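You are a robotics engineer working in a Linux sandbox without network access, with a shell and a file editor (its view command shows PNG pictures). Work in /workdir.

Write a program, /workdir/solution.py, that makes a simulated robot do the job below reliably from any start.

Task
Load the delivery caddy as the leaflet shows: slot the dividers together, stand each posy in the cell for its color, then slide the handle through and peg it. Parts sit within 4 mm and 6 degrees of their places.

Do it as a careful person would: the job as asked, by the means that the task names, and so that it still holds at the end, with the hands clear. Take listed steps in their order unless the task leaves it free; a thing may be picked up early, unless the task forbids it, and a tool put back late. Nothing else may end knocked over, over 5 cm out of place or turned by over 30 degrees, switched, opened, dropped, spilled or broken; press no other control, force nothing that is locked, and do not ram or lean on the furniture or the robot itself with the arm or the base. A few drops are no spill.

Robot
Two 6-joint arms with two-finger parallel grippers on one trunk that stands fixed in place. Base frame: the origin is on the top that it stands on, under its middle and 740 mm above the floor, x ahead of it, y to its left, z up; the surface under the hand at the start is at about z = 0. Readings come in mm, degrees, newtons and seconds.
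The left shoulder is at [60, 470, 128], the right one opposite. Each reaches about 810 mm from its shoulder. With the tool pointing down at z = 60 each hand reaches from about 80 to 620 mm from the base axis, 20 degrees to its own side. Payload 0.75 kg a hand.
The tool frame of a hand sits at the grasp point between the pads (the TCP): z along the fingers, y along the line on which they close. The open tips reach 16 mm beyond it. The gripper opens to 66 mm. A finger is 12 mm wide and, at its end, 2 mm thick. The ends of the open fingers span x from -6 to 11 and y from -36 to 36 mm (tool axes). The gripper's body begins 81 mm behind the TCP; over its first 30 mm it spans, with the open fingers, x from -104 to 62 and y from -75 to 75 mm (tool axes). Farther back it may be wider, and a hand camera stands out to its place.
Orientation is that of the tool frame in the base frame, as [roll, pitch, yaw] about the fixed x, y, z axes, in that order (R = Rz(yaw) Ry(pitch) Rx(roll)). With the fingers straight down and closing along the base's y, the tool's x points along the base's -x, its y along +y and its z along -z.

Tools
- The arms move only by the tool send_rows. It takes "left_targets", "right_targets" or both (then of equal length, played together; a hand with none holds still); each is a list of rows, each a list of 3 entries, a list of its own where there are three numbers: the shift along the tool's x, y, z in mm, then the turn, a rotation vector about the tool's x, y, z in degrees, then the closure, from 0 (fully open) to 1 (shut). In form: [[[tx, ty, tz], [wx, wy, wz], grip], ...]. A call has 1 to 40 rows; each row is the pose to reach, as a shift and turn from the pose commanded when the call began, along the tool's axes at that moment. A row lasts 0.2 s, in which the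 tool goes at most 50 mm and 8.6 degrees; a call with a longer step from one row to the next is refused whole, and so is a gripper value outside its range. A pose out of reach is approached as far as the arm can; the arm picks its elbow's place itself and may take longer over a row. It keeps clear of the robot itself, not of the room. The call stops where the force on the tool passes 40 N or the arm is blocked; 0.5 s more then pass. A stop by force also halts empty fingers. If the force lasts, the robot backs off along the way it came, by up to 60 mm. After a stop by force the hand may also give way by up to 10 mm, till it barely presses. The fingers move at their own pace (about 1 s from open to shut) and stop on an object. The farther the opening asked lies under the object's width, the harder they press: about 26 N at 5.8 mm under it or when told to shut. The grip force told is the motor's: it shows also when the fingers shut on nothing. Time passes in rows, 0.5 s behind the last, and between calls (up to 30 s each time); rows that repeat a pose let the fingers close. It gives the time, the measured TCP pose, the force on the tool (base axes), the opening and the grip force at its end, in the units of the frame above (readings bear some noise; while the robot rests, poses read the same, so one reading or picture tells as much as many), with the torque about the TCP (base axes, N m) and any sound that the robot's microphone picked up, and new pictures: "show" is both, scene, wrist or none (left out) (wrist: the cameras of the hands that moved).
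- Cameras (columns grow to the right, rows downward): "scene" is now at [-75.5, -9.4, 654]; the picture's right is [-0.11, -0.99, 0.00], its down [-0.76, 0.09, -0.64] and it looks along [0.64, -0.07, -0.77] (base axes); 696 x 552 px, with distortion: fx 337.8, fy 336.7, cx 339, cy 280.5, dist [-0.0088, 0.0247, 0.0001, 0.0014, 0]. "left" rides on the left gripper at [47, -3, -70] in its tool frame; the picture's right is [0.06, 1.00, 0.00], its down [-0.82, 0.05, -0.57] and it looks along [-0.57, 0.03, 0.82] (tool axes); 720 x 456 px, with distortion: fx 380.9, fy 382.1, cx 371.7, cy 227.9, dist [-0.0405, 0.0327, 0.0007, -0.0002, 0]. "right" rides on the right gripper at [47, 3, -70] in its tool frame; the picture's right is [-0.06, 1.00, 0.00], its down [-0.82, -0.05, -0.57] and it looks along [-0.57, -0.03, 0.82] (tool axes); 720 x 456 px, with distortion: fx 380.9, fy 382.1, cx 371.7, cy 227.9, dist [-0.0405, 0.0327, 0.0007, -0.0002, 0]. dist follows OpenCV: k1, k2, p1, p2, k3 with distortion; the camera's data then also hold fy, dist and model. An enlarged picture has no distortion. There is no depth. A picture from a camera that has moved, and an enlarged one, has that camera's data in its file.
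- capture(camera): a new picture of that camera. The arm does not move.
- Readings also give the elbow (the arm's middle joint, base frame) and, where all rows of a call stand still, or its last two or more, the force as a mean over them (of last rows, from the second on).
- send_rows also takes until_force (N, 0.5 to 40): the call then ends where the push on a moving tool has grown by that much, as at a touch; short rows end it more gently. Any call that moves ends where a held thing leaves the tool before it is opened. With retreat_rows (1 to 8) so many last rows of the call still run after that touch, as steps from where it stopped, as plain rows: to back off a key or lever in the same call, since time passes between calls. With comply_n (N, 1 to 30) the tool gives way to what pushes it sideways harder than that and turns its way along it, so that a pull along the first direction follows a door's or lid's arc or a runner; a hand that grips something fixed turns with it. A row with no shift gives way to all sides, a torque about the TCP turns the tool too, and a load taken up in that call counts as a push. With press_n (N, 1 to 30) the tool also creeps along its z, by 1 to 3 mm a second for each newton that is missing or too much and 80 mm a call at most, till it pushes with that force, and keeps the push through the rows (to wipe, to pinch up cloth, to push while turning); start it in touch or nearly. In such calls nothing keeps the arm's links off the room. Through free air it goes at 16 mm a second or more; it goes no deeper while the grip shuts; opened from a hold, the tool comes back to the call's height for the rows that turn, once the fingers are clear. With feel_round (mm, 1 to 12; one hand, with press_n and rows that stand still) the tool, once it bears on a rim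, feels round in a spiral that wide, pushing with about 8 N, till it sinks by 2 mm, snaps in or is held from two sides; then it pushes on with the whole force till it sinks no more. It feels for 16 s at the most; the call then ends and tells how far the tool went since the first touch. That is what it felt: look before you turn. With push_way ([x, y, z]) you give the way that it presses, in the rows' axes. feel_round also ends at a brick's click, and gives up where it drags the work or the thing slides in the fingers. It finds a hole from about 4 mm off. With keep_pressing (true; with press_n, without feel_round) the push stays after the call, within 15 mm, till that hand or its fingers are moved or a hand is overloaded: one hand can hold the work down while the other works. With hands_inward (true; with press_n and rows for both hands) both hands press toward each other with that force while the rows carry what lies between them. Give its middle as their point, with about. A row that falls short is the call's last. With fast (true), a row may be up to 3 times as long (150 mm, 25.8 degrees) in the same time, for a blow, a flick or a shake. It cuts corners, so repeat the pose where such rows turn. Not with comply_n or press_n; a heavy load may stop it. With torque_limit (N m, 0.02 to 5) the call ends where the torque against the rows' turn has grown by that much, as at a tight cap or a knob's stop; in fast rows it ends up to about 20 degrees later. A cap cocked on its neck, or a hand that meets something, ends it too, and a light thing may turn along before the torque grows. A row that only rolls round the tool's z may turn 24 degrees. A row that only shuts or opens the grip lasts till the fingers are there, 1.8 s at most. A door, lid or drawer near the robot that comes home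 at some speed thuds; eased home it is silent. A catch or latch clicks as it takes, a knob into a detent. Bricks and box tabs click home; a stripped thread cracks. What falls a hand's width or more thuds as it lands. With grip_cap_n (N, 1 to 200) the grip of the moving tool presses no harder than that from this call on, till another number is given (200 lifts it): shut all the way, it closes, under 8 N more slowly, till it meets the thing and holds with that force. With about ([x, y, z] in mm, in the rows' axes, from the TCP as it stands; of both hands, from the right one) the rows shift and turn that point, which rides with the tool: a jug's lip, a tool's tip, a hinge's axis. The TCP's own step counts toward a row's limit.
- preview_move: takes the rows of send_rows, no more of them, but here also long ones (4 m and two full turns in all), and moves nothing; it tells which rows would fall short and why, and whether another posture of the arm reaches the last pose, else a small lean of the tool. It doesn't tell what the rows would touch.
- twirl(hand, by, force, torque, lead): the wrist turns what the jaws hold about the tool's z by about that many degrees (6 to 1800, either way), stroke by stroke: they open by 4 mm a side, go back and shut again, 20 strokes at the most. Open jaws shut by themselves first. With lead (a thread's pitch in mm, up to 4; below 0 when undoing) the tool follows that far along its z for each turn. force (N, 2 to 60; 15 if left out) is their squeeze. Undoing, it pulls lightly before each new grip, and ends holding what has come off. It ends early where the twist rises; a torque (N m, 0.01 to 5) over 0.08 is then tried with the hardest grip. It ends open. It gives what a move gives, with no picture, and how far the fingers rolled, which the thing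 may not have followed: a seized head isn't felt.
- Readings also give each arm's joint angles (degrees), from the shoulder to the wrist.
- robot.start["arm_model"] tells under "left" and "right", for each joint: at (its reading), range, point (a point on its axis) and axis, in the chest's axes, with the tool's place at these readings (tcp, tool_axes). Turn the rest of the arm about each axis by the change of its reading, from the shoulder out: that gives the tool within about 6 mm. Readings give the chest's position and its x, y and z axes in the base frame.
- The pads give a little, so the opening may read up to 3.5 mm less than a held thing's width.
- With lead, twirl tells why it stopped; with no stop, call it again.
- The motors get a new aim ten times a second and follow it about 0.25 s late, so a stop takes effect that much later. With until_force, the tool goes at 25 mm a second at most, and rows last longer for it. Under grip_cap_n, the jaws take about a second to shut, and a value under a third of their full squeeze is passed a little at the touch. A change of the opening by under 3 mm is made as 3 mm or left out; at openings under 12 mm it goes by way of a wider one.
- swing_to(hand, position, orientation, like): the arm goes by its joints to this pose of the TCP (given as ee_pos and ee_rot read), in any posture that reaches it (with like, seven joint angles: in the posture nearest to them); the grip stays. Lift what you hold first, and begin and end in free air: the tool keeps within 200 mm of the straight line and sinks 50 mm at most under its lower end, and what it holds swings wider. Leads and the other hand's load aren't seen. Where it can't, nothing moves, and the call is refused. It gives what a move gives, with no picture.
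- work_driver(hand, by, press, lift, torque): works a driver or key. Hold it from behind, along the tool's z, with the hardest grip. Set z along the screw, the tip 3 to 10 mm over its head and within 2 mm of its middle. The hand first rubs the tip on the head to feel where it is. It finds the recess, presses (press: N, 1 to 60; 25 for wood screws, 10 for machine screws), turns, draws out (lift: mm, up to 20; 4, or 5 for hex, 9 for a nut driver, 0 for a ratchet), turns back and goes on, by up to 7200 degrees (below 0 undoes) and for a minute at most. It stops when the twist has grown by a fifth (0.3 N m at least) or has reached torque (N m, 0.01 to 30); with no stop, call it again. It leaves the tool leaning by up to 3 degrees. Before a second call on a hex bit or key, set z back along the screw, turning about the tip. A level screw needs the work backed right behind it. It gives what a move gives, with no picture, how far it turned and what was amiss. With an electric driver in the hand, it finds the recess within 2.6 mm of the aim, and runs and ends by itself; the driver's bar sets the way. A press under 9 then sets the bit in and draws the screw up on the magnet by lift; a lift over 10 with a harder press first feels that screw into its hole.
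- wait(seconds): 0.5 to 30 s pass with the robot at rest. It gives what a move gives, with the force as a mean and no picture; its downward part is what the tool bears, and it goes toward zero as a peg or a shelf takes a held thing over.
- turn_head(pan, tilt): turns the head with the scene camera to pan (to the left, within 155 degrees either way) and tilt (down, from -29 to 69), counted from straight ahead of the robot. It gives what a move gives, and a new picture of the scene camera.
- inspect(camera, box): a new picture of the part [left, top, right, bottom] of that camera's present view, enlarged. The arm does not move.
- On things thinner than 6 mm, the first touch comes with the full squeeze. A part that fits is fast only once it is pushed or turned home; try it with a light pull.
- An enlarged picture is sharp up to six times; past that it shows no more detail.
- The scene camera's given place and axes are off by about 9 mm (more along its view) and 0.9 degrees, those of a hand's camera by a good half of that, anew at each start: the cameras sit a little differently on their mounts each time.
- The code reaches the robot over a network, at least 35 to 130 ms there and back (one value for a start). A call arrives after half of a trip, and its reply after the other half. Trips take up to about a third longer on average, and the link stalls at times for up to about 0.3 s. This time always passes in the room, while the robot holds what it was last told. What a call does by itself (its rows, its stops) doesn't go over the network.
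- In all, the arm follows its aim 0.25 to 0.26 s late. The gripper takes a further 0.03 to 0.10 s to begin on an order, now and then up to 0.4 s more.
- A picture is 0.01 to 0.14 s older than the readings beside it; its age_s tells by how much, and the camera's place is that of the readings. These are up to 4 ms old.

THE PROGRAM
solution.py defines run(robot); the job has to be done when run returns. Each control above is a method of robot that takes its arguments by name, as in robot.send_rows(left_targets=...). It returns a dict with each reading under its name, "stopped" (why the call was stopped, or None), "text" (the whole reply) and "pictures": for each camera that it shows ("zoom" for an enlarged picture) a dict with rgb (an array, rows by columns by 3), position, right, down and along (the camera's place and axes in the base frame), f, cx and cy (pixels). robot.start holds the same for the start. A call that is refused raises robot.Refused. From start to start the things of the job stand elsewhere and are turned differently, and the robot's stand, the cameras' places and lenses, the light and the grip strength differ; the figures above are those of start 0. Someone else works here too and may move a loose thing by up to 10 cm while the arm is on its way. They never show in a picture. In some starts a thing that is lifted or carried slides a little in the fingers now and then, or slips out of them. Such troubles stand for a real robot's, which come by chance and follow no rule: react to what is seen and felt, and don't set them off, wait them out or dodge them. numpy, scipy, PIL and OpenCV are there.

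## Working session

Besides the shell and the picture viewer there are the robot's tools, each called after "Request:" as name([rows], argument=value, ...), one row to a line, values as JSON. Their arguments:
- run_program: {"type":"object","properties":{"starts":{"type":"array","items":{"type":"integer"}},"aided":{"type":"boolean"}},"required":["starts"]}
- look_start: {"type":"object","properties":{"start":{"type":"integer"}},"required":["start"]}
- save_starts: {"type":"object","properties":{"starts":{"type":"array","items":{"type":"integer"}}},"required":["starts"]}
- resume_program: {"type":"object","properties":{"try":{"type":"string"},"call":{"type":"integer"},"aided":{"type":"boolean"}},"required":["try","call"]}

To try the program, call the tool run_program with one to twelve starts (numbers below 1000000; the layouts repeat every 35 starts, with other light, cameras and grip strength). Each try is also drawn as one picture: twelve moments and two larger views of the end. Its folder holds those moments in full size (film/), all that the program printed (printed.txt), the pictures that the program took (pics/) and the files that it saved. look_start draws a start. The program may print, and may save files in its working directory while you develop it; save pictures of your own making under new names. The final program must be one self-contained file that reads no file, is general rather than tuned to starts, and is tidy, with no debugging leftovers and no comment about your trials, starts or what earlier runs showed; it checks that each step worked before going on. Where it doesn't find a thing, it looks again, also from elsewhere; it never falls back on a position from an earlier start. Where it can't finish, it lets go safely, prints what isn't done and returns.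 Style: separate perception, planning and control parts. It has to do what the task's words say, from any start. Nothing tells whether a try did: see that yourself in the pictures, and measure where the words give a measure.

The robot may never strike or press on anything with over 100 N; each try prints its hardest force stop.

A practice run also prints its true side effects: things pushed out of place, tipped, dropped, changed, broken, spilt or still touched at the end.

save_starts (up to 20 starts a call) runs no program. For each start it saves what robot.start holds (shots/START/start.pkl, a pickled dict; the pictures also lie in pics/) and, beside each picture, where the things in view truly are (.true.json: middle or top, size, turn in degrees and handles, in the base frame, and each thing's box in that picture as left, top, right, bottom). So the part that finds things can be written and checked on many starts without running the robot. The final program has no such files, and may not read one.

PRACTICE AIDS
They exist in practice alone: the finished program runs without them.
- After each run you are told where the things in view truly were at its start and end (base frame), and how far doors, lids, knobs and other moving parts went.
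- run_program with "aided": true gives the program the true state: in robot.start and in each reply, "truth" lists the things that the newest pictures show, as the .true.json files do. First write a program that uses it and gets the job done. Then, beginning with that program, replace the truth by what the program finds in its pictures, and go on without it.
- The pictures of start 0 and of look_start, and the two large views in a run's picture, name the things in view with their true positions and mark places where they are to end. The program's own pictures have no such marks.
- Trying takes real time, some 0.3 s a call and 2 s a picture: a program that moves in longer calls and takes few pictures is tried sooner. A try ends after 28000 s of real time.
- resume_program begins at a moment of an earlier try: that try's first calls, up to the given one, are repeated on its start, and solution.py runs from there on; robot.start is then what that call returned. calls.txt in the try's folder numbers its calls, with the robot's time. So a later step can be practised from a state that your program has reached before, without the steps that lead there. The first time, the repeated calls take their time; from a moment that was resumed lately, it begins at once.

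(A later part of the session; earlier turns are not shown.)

```bash
cd /workdir/dev/src; cat b_kit.py f_find.py
```

```text
# ======================================================================================
# The kit. The caddy's frame has x along it to the robot's right and y across it, away.
# ======================================================================================
FLOOR = 10.0                    # top of the caddy's floor
RIM = 57.0                      # top of its long walls
POST_INNER, POST_OUTER, POST_TOP = 126.0, 136.0, 174.0
EYE = 131.0                     # from the caddy's middle to that of a post's eye
WEDGED = 8.5                    # the angle by which the bar can tip in one eye
PITCH = 63.0                    # from one short divider to the next
ROW = 31.5                      # from the long divider to the middle of a cell
HANDLE_HEIGHT = 152.0
DIVIDER_HEIGHT = 44.0
BAR_HALF, PEG_HOLE = 168.0, 146.0
SHANK = 26.0
POSY_HEIGHT = 124.0


def caddy_shape():
    edges, pieces, blocks = [], [cuboid(-136, 136, -70, 70, 0, FLOOR)], [block(-136, 136, -70, 70, 0, FLOOR)]
    outline = [(70, 2), (70, RIM), (20, 77), (20, 168), (14, POST_TOP)]
    eye = 9.75
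    low, high = HANDLE_HEIGHT - eye, HANDLE_HEIGHT + eye
    for s in (1, -1):
        a, b = s * POST_INNER, s * POST_OUTER
        edges += prism_edges(prism(mirrored(outline), 0, a, b)) + prism_edges(cuboid(a, b, -eye, eye, low, high))
        pieces += [prism(mirrored(outline[:3]), 0, a, b), prism(mirrored([(20, high)] + outline[3:]), 0, a, b),
                   cuboid(a, b, -20, 20, 50, low), cuboid(a, b, eye, 20, 50, 168), cuboid(a, b, -eye, -20, 50, 168),
                   cuboid(-136, 136, s * 62, s * 70, 0, RIM - 0.5)]
        edges += [((-126, s * y, z), (126, s * y, z)) for y, z in ((70, 2), (70, RIM - 0.5), (62, RIM - 0.5), (62, FLOOR))]
        edges += [((a, -62, FLOOR), (a, 62, FLOOR))] + [((a, y, FLOOR), (a, y, RIM)) for y in (62, -62)]
        blocks += [block(a, b, -20, 20, 0, POST_TOP), block(a, b, -70, 70, 0, 66), block(a, b, -45, 45, 0, 77),
                   block(-136, 136, s * 62, s * 70, 0, RIM)]
    return Shape(edges, pieces, blocks)


def divider_shape(half, notches, up):
    """Its frame is in the middle of the lower edge, x along it. Notches open upward or downward."""
    notched = [(x + dx, z) for x in notches
               for dx, z in ((-4.6, 44), (-2.6, 40), (-2.6, 22), (2.6, 22), (2.6, 40), (4.6, 44))]
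    outline = [(x, z if up else 44 - z) for x, z in [(half, 0), (-half, 0), (-half, 44)] + notched + [(half, 44)]]
    cuts = [-half - 2.6] + list(notches) + [half + 2.6]
    pieces = [cuboid(a + 2.6, b - 2.6, -2, 2, 0, 44) for a, b in zip(cuts, cuts[1:])]
    pieces.append(cuboid(-half, half, -2, 2, 0 if up else 44, 22))
    balls = [(x, 0, z, 2) for x in np.linspace(2 - half, half - 2, int(half / 6)) for z in (2, 22, 42)]
    return Shape(prism_edges(prism(outline, 1, -2, 2)), pieces, [block(-half, half, -2, 2, 0, 44)], balls, 2.0)


def footing(pose):
    """For a divider's pose: the level frame on its lower edge with y the way it leans, and the angle of that lean."""
    foot, head = sorted(apply(pose, [0 * Z, DIVIDER_HEIGHT * Z]), key=lambda point: point[2])
    along = pose[:3, 0] * np.copysign(1, np.cross(pose[:3, 0], head - foot)[2])
    return shift(foot) @ turn(heading(along) * Z), np.degrees(np.arccos(unit(head - foot)[2]))


def bar_shape():
    """Its frame is in its middle, x along it, z along the peg holes."""
    body, tips = (prism(mirrored([(r, -r), (r, r)]), 0, -x, x) for r, x in ((9, BAR_HALF - 9), (6, BAR_HALF)))
    edges = prism_edges(body)[8:] + prism_edges(tips)[:8] + list(zip(body, tips))
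    for x, z in itertools.product((PEG_HOLE, -PEG_HOLE), (9, -9)):
        edges += ring_edges(circle(5.3, z) + x * X)
    balls = [(x, y, z, 3) for x in np.linspace(-165, 165, 25) for y in (6, -6) for z in (6, -6)]
    return Shape(edges, [np.vstack([body, tips])], [block(-BAR_HALF, BAR_HALF, -9, 9, -9, 9)], balls)


def peg_shape():
    """Its frame is under the head; the shank points along -z."""
    head, shank = [(7.9, 0), (7.9, 18.7), (6.4, 20)], [(2.1, -SHANK), (3.9, 5.4 - SHANK), (3.9, 0)]
    return TurnedShape([(0, -SHANK), *shank, *head, (0, 20)], head[:1], [head, shank],
                       [drum(8, 0, 20), drum(4, -SHANK, 0)],
                       [(0, 0, 12, 8), (0, 0, 8, 8), (0, 0, -6, 4), (0, 0, -14, 4), (0, 0, -22, 4)], 1.0)


def posy_shape():
    """Its frame is under the vase."""
    body, neck = [(25.5, 0), (26, 3), (26, 43.3), (14, 60.7)], [(14, 60.7), (14, 77.7)]
    lip, rose = [(14, 77.7), (16, 82)], [(14, 82), (21, 100), (22, 114), (15, POSY_HEIGHT)]
    balls = [(0, 0, 27, 26), (0, 0, 66, 16), (0, 0, 103, 21)] + [(*p, 8) for z in (8, 37) for p in circle(18, z, 10)]
    return TurnedShape([(0, 0), *body, *lip, (0, 82)], lip[1:], [body, neck, lip, rose],
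                       [drum(26, 0, 46), drum(19, 0, 54), drum(16, 0, 88), globe(21, 104)], balls, 2.0)


def rack_shape():
    """Its frame is on the table under its middle, x along the grooves."""
    rails = [(38.6, 49.5), (2.6, 33.4), (-33.4, -2.6), (-49.5, -38.6)]
    boxes = [(-135, 135, a, b, 6, 16) for a, b in rails] + [(-135, 135, -49.5, 49.5, 0, 6)]
    pieces = [cuboid(*box) for box in boxes]
    return Shape([e for p in pieces for e in prism_edges(p)], pieces, [block(*box) for box in boxes], spacing=5.0)


def peg_block_shape():
    box = (-45, 45, -17, 17, 0, 34)
    holes = [edge for x in (24, -24) for edge in ring_edges(circle(5, 34, 12) + x * X)]
    return Shape(prism_edges(cuboid(*box)) + holes, [cuboid(*box)], [block(*box)], fill(box, 5, 25))


SHAPES = {"caddy": caddy_shape(), "long divider": divider_shape(125.5, (-PITCH, 0, PITCH), True),
          "short divider": divider_shape(61.5, (0,), False), "bar": bar_shape(), "peg": peg_shape(),
          "posy": posy_shape(), "rack": rack_shape(), "peg block": peg_block_shape()}
PACKING = [("long divider", shift(0, 36, 6))] + [("short divider", shift(x, y, 6)) for x, y in ((-75, 0), (75, 0), (0, -36))]

BACK_ROW = ("yellow", "pink", "white", "purple")        # from left to right, as on the leaflet
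FRONT_ROW = ("pink", "white", "purple", "yellow")

Step = namedtuple("Step", "name kind colour seat")
HANDLE = Step("the handle", "bar", None, shift(0, 0, HANDLE_HEIGHT))
STEPS = (
    [Step("the long divider", "long divider", None, shift(0, 0, FLOOR))]
    + [Step(f"the {name} short divider", "short divider", None, flat_pose(x, 0, 90, FLOOR))
       for name, x in (("right", PITCH), ("middle", 0), ("left", -PITCH))]
    + [Step(f"the {colours[i]} posy of the {name} row", "posy", colours[i], shift((i - 1.5) * PITCH, y, FLOOR))
       for name, colours, y in (("back", BACK_ROW, ROW), ("front", FRONT_ROW, -ROW)) for i in (0, 1, 3, 2)]
    + [HANDLE]
    + [Step(f"the {name} peg", "peg", None, shift(x, 0, HANDLE_HEIGHT + 8.3))
       for name, x in (("left", -PEG_HOLE), ("right", PEG_HOLE))])


class Thing:
    """Something on the table or in a hand, with the pose in which it was last seen, if any."""

    def __init__(self, kind, pose=None, colour=None, shape=None, carrier=None, seat=None):
        self.kind, self.pose, self.colour = kind, pose, colour
        self.shape = shape or SHAPES[kind]
        self.carrier, self.seat = carrier, seat     # the rack or caddy that it sits in, and its pose there
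        self.taken_from = None                      # the pose in which it rested when it was last picked up

    @property
    def position(self):
        return self.pose[:3, 3]

    @property
    def corners(self):
        return apply(self.pose, self.shape.corners)

    def __str__(self):
        return f"{self.colour} {self.kind}" if self.colour else self.kind


# ======================================================================================
# Perception: finding the parts of the kit by their colours and their edges
# ======================================================================================
TINTS = {"teal": (-0.35, -0.24), "wood": (0.15, 0.18), "card": (0.06, 0.11), "red": (0.64, -0.02),
         "white": (-0.085, -0.095), "pink": (0.52, -0.38), "purple": (0.15, -0.67), "yellow": (0.2, 0.98)}

Looks = namedtuple("Looks", "marks rests yaws spread quality")


def lattice(xs, ys, zs):
    return np.array(list(itertools.product(xs, ys, zs)), float)


def divider_looks(half):
    return Looks([("card", 1, lattice(np.linspace(8 - half, half - 8, 8), [0], (6, 22, 38)))],
                 [np.eye(4), shift(0, 22, 2) @ turn(90 * X)], range(0, 360, 6), (5, 5, 1, 1, 1, 3), 0.68)


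# Marks are (colour, weight, points); None stands for the thing's own colour, and points with a
# negative weight lie outside it. Rests are the ways it can lie on the table, the usual one first.
LOOKS = {
    "caddy": Looks([("teal", 1, np.vstack([lattice(range(-120, 121, 30), (-66, 66), (8, 50)), lattice((-131, 131), [0], (60, 100, 130))])),
                    ("teal", -0.5, np.vstack([lattice(range(-120, 121, 40), [-82], [0]), lattice(range(-80, 81, 40), [82], [RIM])]))],
                   [np.eye(4)], range(-180, 0, 4), (6, 6, 0, 0, 0, 3), 0.6),
    "rack": Looks([("wood", 1, lattice(range(-128, 129, 32), (-44, -18, 18, 44), [12])),
                   ("wood", -0.5, np.vstack([lattice(range(-120, 121, 40), (-62, 62), [0]), lattice((-150, 150), (-40, 0, 40), [0])]))],
                  [np.eye(4)], range(0, 360, 4), (7, 7, 1, 0.2, 0.2, 2.5), 0.66),
    "posy": Looks([("white", 0.5, np.vstack([circle(19, 6, 6), circle(17, 36, 6)])), (None, 0.5, circle(11, 107, 8)),
                   ("white", -0.25, circle(38, 10, 12)), (None, -0.25, circle(32, 118, 12))],
                  [np.eye(4), shift(-40, 0, 26) @ turn(90 * Y)], range(0, 360, 10), (4, 4, 1, 0.3, 0.3, 5), 0.68),
    "bar": Looks([("wood", 1, lattice(range(-160, 161, 16), [0], [0])),
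                  ("wood", -0.7, np.vstack([lattice(range(-150, 151, 50), (-28, 28), [0]), lattice((-186, 186), [0], [0])]))],
                 [shift(9 * Z), shift(9 * Z) @ turn(90 * X)], range(0, 180, 2), (6, 6, 1, 0.2, 0.2, 1.5), 0.8),
    "peg block": Looks([("card", 1, lattice(range(-38, 39, 19), (-11, 11), (8, 30))),
                        ("card", -0.6, np.vstack([lattice((-30, 0, 30), (-30, 30), (0, 34)), lattice((-58, 58), [0], (0, 34))]))],
                       [np.eye(4)], range(0, 180, 10), (4, 4, 1, 0.2, 0.2, 5), 0.72),
    "peg": Looks([("red", 1, np.vstack([circle(4.5, 4, 4), circle(4.5, 16, 4), lattice([0], [0], (-4, -10, -16, -21))])),
                  ("red", -0.5, np.vstack([circle(9, -14, 4), lattice([0], [0], (29, -33))]))],
                 [shift(8 * Z) @ turn(90 * Y), shift(20 * Z) @ turn(180 * Y)], range(0, 360, 12), (2.5, 2.5, 1, 1, 1, 7), 0.56),
    "long divider": divider_looks(125), "short divider": divider_looks(61),
}


class Search:
    """Looks for things that rest on the table, in a wide view of it."""

    STEP, PAD = 3.0, 66
    GRID = np.stack(np.meshgrid(np.arange(-90, 760, STEP), np.arange(-620, 720, STEP), [0], indexing="ij"), -1)[:, :, 0]

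    def __init__(self, view):
        self.view, self.likeness = view, {}
        tint, light = (image[..., 1:] for image in tints(view))
        for name, usual in TINTS.items():       # a thing may catch any part of the table's local light
            off = tint - np.float32(usual)
            missed = np.clip(-(off * light).sum(2) / ((light ** 2).sum(2) + 1e-6), 0, 1)[..., None]
            self.likeness[name] = np.exp(-(norm(off + missed * light, axis=2) / (0.35 * norm(usual) + 0.025)) ** 4)

    def colour_match(self, thing, others):
        """The share of the thing that is in sight, and how well the worst of its colours shows there."""
        shares, matches = [], []
        for colour, weight, points in LOOKS[thing.kind].marks:
            if weight > 0:
                points = apply(thing.pose, points)
                shown = self.view.shows(points, others)
                likeness = self.view.at(self.likeness[colour or thing.colour], self.view.project(points[shown]))
                shares.append(shown.mean())
                matches.append(likeness.sum() / (len(likeness) + 0.5))
        return min(shares), min(matches)

    def marks_match(self, kind, pose):
        """How well the colours on and round a thing of one colour fit the pose."""
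        return sum(weight * self.view.at(self.likeness[colour], self.view.project(apply(pose, points))).mean()
                   for colour, weight, points in LOOKS[kind].marks)

    def outline_match(self, shape, rest, places):
        """How well the picture's edges follow a round shape that stands at each of the places."""
        eye = apply(inv(rest), (450, 0, 600))
        points, tangents = shape.edges_from(eye)
        facing = np.flatnonzero(~shape.hides(points, eye))[::3]
        poses = rotations(2, heading((self.view.eye - places).T)) @ rest
        pixels, ahead = (self.view.project(apply(poses, p[facing]) + places[:, None]) for p in (points, points + tangents))
        return self.view.edge_support(pixels, (ahead - pixels)[..., ::-1] * [-1, 1], 5.0).mean(1)

    def guesses(self, kind, colour, rest, known, how_many):
        """The resting poses that match best in colour, in what the known things leave unexplained."""
        looks, view, hidden, layers = LOOKS[kind], self.view, self.view.blind.copy(), {}
        hidden[[0, -1]] = hidden[:, [0, -1]] = 1
        for thing in known:
            for piece in thing.shape.pieces:
                view.cover(apply(thing.pose, piece), 1, hidden)

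        def layer(name, level):
            if (name, level) not in layers:
                seen = view.at(np.where(hidden, 0.3, self.likeness[name]), view.project(self.GRID + level * Z))
                layers[name, level] = np.pad(seen.astype(np.float32), self.PAD)
            return layers[name, level]

        round_here = isinstance(SHAPES[kind], TurnedShape) and abs(rest[2, 2]) > 0.9
        yaws = [0] if round_here else looks.yaws
        scores = np.zeros((len(yaws), *self.GRID.shape[:2]), np.float32)
        for score, yaw in zip(scores, yaws):
            for name, weight, points in looks.marks:
                for i, j, k in np.rint(apply(flat_pose(0, 0, yaw) @ rest, points) / self.STEP).astype(int):
                    seen = layer(name or colour, k * self.STEP)[self.PAD + i:, self.PAD + j:]
                    score += weight / len(points) * seen[:score.shape[0], :score.shape[1]]
        if round_here:
            hopeful = scores[0] > 0.3
            scores[0, hopeful] += 1.5 * (self.outline_match(SHAPES[kind], rest, self.GRID[hopeful]) - 0.3)
        for _ in range(how_many):
            n, i, j = np.unravel_index(scores.argmax(), scores.shape)
            if scores[n, i, j] < 0.38:
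                return
            yield shift(self.GRID[i, j]) @ flat_pose(0, 0, yaws[n]) @ rest
            alike = np.cos(np.radians(np.subtract(yaws, yaws[n]))) > 0.7
            scores[alike, max(0, i - 5):i + 6, max(0, j - 5):j + 6] = 0

    def sharpness(self, pose):
        """Pixels to the millimetre on a thing there."""
        return self.view.focal[0] / self.view.depth(pose[:3, 3])

    def resolves(self, pose):
        return self.sharpness(pose) > 0.74

    def finds(self, kind, shape, colours, rests, known, doubt):
        """Things of the kind that rest in one of these ways and are not known yet, each with a rating."""
        looks = LOOKS[kind]
        for colour, (rank, rest) in itertools.product(colours, enumerate(rests)):
            for pose in filter(self.resolves, self.guesses(kind, colour, rest, known, 24 if colour == "white" else 10)):
                fit = locate([self.view], shape, pose, looks.spread, known)
                thing = Thing(kind, fit.pose, colour)
                merit, match = fit.merit - doubt(thing), self.colour_match(thing, known)[1]
                leeway = 0.35 * max(0, match - 0.65) if colour else 0   # a rose's colour makes up for faint edges
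                if merit + leeway > looks.quality and fit.share > 0.4 and match > 0.35:
                    yield merit + 0.2 * match - 0.07 * rank + 0.15 * np.log(self.sharpness(pose)), thing
```

```bash
cd /workdir/dev/src; cat f_scene.py
```

```text
# ======================================================================================
# Perception: keeping the picture of the scene up to date
# ======================================================================================
class Astray(Setback):
    """A thing is not where it was last seen."""


class Unseen(Setback):
    """The cameras do not make out a thing in the fingers."""


class Scene:
    """What is known about the things on the table."""

    def __init__(self, rig):
        self.rig, self.caddy, self.clutter, self.surveyed = rig, Thing("caddy"), Clutter(), False
        rack, self.peg_block, self.bar = Thing("rack"), Thing("peg block"), Thing("bar")
        self.kit = [self.caddy, rack, self.peg_block, self.bar, Thing("peg"), Thing("peg")]
        self.kit += [Thing("posy", colour=colour) for colour in BACK_ROW + FRONT_ROW]
        self.kit += [Thing(kind, carrier=rack, seat=seat) for kind, seat in PACKING]
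        self.mistaken = []      # things as they were thought to lie, where a closer look did not show them

    @property
    def things(self):
        return [t for t in self.kit if t.pose is not None]

    def lost(self):
        return [t for t in self.kit if t.pose is None]

    def others(self, thing):
        return [t for t in self.things if t is not thing]

    def riders(self, carrier):
        return [t for t in self.kit if t.carrier is carrier]

    def on_table(self):
        return [t for t in self.things if t.carrier is None and t not in self.rig.held()]

    def spare(self, step):
        return [t for t in self.things if (t.kind, t.colour) == (step.kind, step.colour) and t.carrier is not self.caddy]

    def eyes(self):
        """The poses of the eyes in the caddy's posts."""
        return [self.caddy.pose @ shift(x, 0, HANDLE_HEIGHT) for x in (EYE, -EYE) if self.caddy.pose is not None]

    def threaded_bar(self):
        """The bar's pose in the caddy's frame if it runs through a post's eye."""
        for eye in self.eyes() if self.bar.pose is not None else ():
            if self.bar.shape.distance((inv(self.bar.pose) @ eye)[None, :3, 3])[0] < 3:
                return inv(self.caddy.pose) @ self.bar.pose
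        return None

    def is_threaded(self, thing):
        return thing is self.bar and self.threaded_bar() is not None

    def move(self, thing, pose):
        """Notes a new pose, or None for an unknown one, for the thing and all that sits in it."""
        thing.pose = pose
        for rider in self.riders(thing):
            rider.pose = None if pose is None else pose @ rider.seat

    def loaded_shape(self, thing):
        parts = [(np.eye(4), thing.shape)] + [(rider.seat, rider.shape) for rider in self.riders(thing)]
        if len(parts) == 1:
            return thing.shape
        return Shape(np.vstack([apply(seat, shape.edges) for seat, shape in parts]),
                     [apply(seat, piece) for seat, shape in parts for piece in shape.pieces], thing.shape.blocks, spacing=4.0)

    def level(self, view):
        """Corrects the scene camera's mount so that the caddy stands flat on the table."""
        guesses = Search(view).guesses("caddy", None, np.eye(4), [], 6)
        fit = max((locate([view], self.caddy.shape, pose, (9, 9, 9, 1, 1, 3)) for pose in guesses),
                  key=lambda f: f.merit, default=Fit(None))
        if fit.good():
            close = self.rig.look("scene", apply(fit.pose, self.caddy.shape.corners))
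            fit = locate([close], self.caddy.shape, fit.pose, (6, 6, 6, 1, 1, 1))
        if not fit.good(0.75):
            raise Astray("the caddy is not in sight")
        self.move(self.caddy, flat_pose(*fit.pose[:2, 3], heading(fit.pose[:, 0])))
        self.rig.scene_mount = inv(view.told) @ self.caddy.pose @ inv(fit.pose) @ view.pose
        self.rig.place_view("scene", view)

    def update(self, views, anew=False):
        """Forgets the things whose colours (or anew, whose edges) are missing from the views, and
        looks in them for all that have no known place."""
        searches = [Search(view) for view in views]
        for thing in self.on_table():
            seen = [search.colour_match(thing, self.others(thing)) for search in searches if search.resolves(thing.pose)]
            matches = [match for share, match in seen if share > (0.3 if self.riders(thing) else 0.7)]
            if matches and max(matches) < 0.25:
                self.move(thing, None)
            elif matches and anew:
                fit = locate(views, thing.shape, thing.pose, LOOKS[thing.kind].spread, self.others(thing))
                self.move(thing, fit.pose if fit.merit > LOOKS[thing.kind].quality else None)
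        self.seek(searches)

    def doubt(self, found):
        """What is taken off a find's rating for the times that it has proved wrong."""
        return 0.08 * sum(wrong.kind == found.kind and overlap(found, wrong, 8) for wrong in self.mistaken)

    def toppled_poses(self, divider):
        """How a divider may lie or lean on what stands round the place that it was taken from:
        for each distance to the side, the angles at which it sinks lowest."""
        place = flat_pose(*divider.taken_from[:2, 3], heading(divider.taken_from[:, 0]))
        sides, rolls = np.arange(-100, 101), np.arange(-90, 90, 3)
        points = lattice(np.linspace(-0.9, 0.9, 7) * divider.shape.high[0], sides, range(2, 82, 2))
        solid = clearance(apply(place, points)[:, None], 2.0, self.things, 1.0) < 0.1
        skyline = (solid * points[:, 2]).reshape(7, len(sides), -1).max((0, 2), initial=2)
        _, across, up = apply(rotations(0, rolls), np.outer(range(-20, 21), Z)).T
        heights = (np.interp(sides[::2, None, None] + across, sides, skyline) - up).max(1)
        lowest, kept = np.argwhere(heights == minimum_filter1d(heights, 9, mode="wrap")), []
        for z, y, roll in sorted((heights[i, j], sides[2 * i], rolls[j]) for i, j in lowest):
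            if all(abs(y - other_y) > 6 or abs(roll - other_roll) > 15 for other_y, other_roll in kept):
                kept.append((y, roll))
                angles = [angle for angle in (roll, roll + 180, roll - 180) if abs(angle) < 128]
                yield from place @ shift(0, y, z) @ rotations(0, angles) @ shift(-DIVIDER_HEIGHT / 2 * Z)

    def seek_fallen(self, searches, divider):
        """A divider that slips out as it is lifted mostly falls back into its groove, or topples beside it."""
        views, rated = [search.view for search in searches], [(0.76, None)]
        for pose, favour, sway in [(divider.taken_from, 0.1, 1.2)] + [(pose, 0, 2.5) for pose in self.toppled_poses(divider)]:
            fit = locate(views, divider.shape, pose, (5, 2.5, 0.8, sway, 0.6, 1.5), self.things, footing(pose)[0])
            found, balls = Thing(divider.kind, fit.pose), divider.shape.balls
            shown = any(min(search.colour_match(found, self.things)) > 0.25 for search in searches)
            if shown and clearance(apply(fit.pose, balls[:, :3]), balls[:, 3], self.things) > -4:
                rated.append((fit.merit + favour - self.doubt(found), fit.pose))
        self.move(divider, max(rated, key=lambda pair: pair[0])[1])

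    def seek_in_posts(self, searches):
        """A bar that is let go in a post's eye stays there, level or tipped till it wedges."""
        poses = [eye @ turn(tip * Y) @ shift(x * X) for eye in self.eyes() for tip in (0, WEDGED, -WEDGED) for x in range(-160, 161, 10)]
        rated = [(LOOKS["bar"].quality, None)]
        for search in searches:
            for pose in sorted(poses, key=lambda pose: -search.marks_match("bar", pose))[:6]:
                fit = locate([search.view], self.bar.shape, pose, (6, 1.5, 1.5, 0.5, 2.5, 2.5), self.things, pose)
                if fit.share > 0.4 and search.colour_match(Thing("bar", fit.pose), self.things)[1] > 0.35:
                    rated.append((fit.merit, fit.pose))
        self.move(self.bar, max(rated, key=lambda pair: pair[0])[1])

    def seek(self, searches):
        if self.bar.pose is None and self.bar.taken_from is not None:
            self.seek_in_posts(searches)
        for thing in self.lost():
            if "divider" in thing.kind and thing.carrier is None and thing.taken_from is not None:
                self.seek_fallen(searches, thing)
        for kind in 2 * list(LOOKS):        # what is found in the first round explains what it hides
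            lost = [t for t in self.lost() if t.kind == kind and t.carrier is None]
            colours, rests = dict.fromkeys(t.colour for t in lost), LOOKS[kind].rests[:1 + self.surveyed]
            rated = [pair for search in searches if lost
                     for pair in search.finds(kind, self.loaded_shape(lost[0]), colours, rests, self.things, self.doubt)]
            for _, found in sorted(rated, key=lambda pair: -pair[0]):
                thing = next((t for t in lost if t.colour == found.colour and t.pose is None), None)
                if thing and not any(overlap(found, other) for other in self.things):
                    self.move(thing, found.pose)

    def survey(self):
        """Takes in the whole table; the arms have to be out of the way."""
        view = self.rig.panorama()
        if not self.surveyed:
            self.level(view)
        self.update([view], anew=self.surveyed)
        self.clutter.carve(view, self.things)
        self.surveyed = True

    def glance(self):
        """Checks by their colours that the things in sight are still in their places."""
        search = Search(self.rig.look("scene"))
        for thing in self.on_table():
            share, match = search.colour_match(thing, self.others(thing))
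            if share > 0.7 and match < 0.15:
                raise Astray(f"the {thing} has been moved")

    def forget(self, thing):
        self.move(thing.carrier or thing, None)

    def find(self, views, thing, spread, pivot=None, tries=((1, 0), (3, 0)), quality=0.56):
        """Fits the thing near where it should be, and if that fails, farther around. Each try
        widens the spread by a factor, and swings the thing by an angle about the pivot's y."""
        fits = []
        for factor, swing in tries:
            pose = pivot @ turn(swing * Y) @ inv(pivot) @ thing.pose if swing else thing.pose
            fits.append(locate(views, thing.shape, pose, np.multiply(spread, factor), self.others(thing), pivot))
            if fits[-1].good(quality + 0.15, max(30, fits[0].count)):
                break
        fits = [fit for fit in fits if fit.good(quality, max(30, fits[0].count))]
        if fits:
            self.move(thing, max(fits, key=lambda fit: fit.merit).pose)
        return bool(fits)

    def check_before_grasp(self, arm, thing):
        """Measures a thing anew; the camera of the hand that is about to take it has the last word."""
        views = [self.rig.look(arm.hand, thing.corners), self.rig.look("scene", thing.corners, 60)]
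        spin, expected = 5 if isinstance(thing.shape, TurnedShape) else 1, Thing(thing.kind, thing.pose)
        if not self.find(views, thing, (3, 3, 1, 0.3, 0.3, spin)) or norm(thing.position - expected.position) > 15:
            self.mistaken.append(expected)
            self.forget(thing)
            raise Astray(f"the {thing} is not where it was expected")
        self.find(views[:1], thing, (1, 1, 1, 0.2, 0.2, spin / 3), tries=[(1, 0)])

    def check_caddy(self, view=None):
        """Measures the caddy anew, and tells how far it has moved."""
        before = self.caddy.corners
        if not self.find([view or self.rig.look("scene", before)], self.caddy, (2.5, 2.5, 0, 0, 0, 0.8), quality=0.68):
            self.forget(self.caddy)
            raise Astray("the caddy has been moved")
        return norm(self.caddy.corners - before, axis=1).max()

    def caddy_views(self, things):
        """Pictures of the caddy and the things. The caddy is found anew, and each camera set by it."""
        corners = np.vstack([t.corners for t in [self.caddy] + things])
        views = [self.rig.look(camera, corners) for camera in ("scene",) + HANDS]
        self.check_caddy(views[0])
        for view in views[1:]:
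            fit = camera_from_caddy(view, self.caddy, (1, 1, 1, 0.3, 0.3, 0.3), self.others(self.caddy))
            if fit.good(0.6, 80):
                view.pose = fit.pose
        return views

    def check_in_hand(self, arm):
        """Measures anew how the thing sits in the fingers, against the caddy."""
        views = [] if self.caddy.pose is None else self.caddy_views([arm.held])
        tries = [(1, 0), (3, 0), (6, 0)] + [(3, side * swing) for swing in (18, 36, 56) for side in (1, -1)]
        if not views or not self.find(views, arm.held, (2, 1.5, 2, 1.5, 3, 1), arm.pose @ shift(PAD_X, 0, 9), tries):
            raise Unseen(f"the {arm.held} is not made out in the fingers")
        arm.hold = inv(arm.pose) @ arm.held.pose

    def check_balance(self):
        """Measures the bar where it was let go in one post; it may have tipped there."""
        views = self.caddy_views([self.bar])
        eye = min(self.eyes(), key=lambda eye: norm(eye[:3, 3] - self.bar.position))
        if not self.find(views, self.bar, (2, 1, 1, 1, 2, 2), eye, [(1, 0), (1, WEDGED), (1, -WEDGED), (3, 0)]):
            self.forget(self.bar)
            raise Astray("the bar has not stayed where it was let go")

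    def check_seat(self, views, thing, step):
        """Measures a thing that was let go in the caddy, and tells whether it sits in its place."""
        if not self.find(views, thing, (1.5, 1.5, 1.5, 1, 1, 1)):
            thing.carrier = thing.pose = None
            return False
        thing.seat = inv(self.caddy.pose) @ thing.pose
        off = inv(step.seat) @ thing.seat
        middle = (thing.shape.low + thing.shape.high) / 2
        axes = [2] if isinstance(thing.shape, TurnedShape) else [0, 2]
        seated = norm(apply(off, middle) - middle) < 3.5 and np.abs(off[axes, axes]).min() > np.cos(np.radians(5))
        thing.carrier = self.caddy if seated else None
        return seated


def overlap(thing, other, margin=0):
    inner = np.vstack([points for _, weight, points in LOOKS[thing.kind].marks if weight > 0])
    return other.shape.distance(apply(inv(other.pose) @ thing.pose, inner)).min() < margin
```

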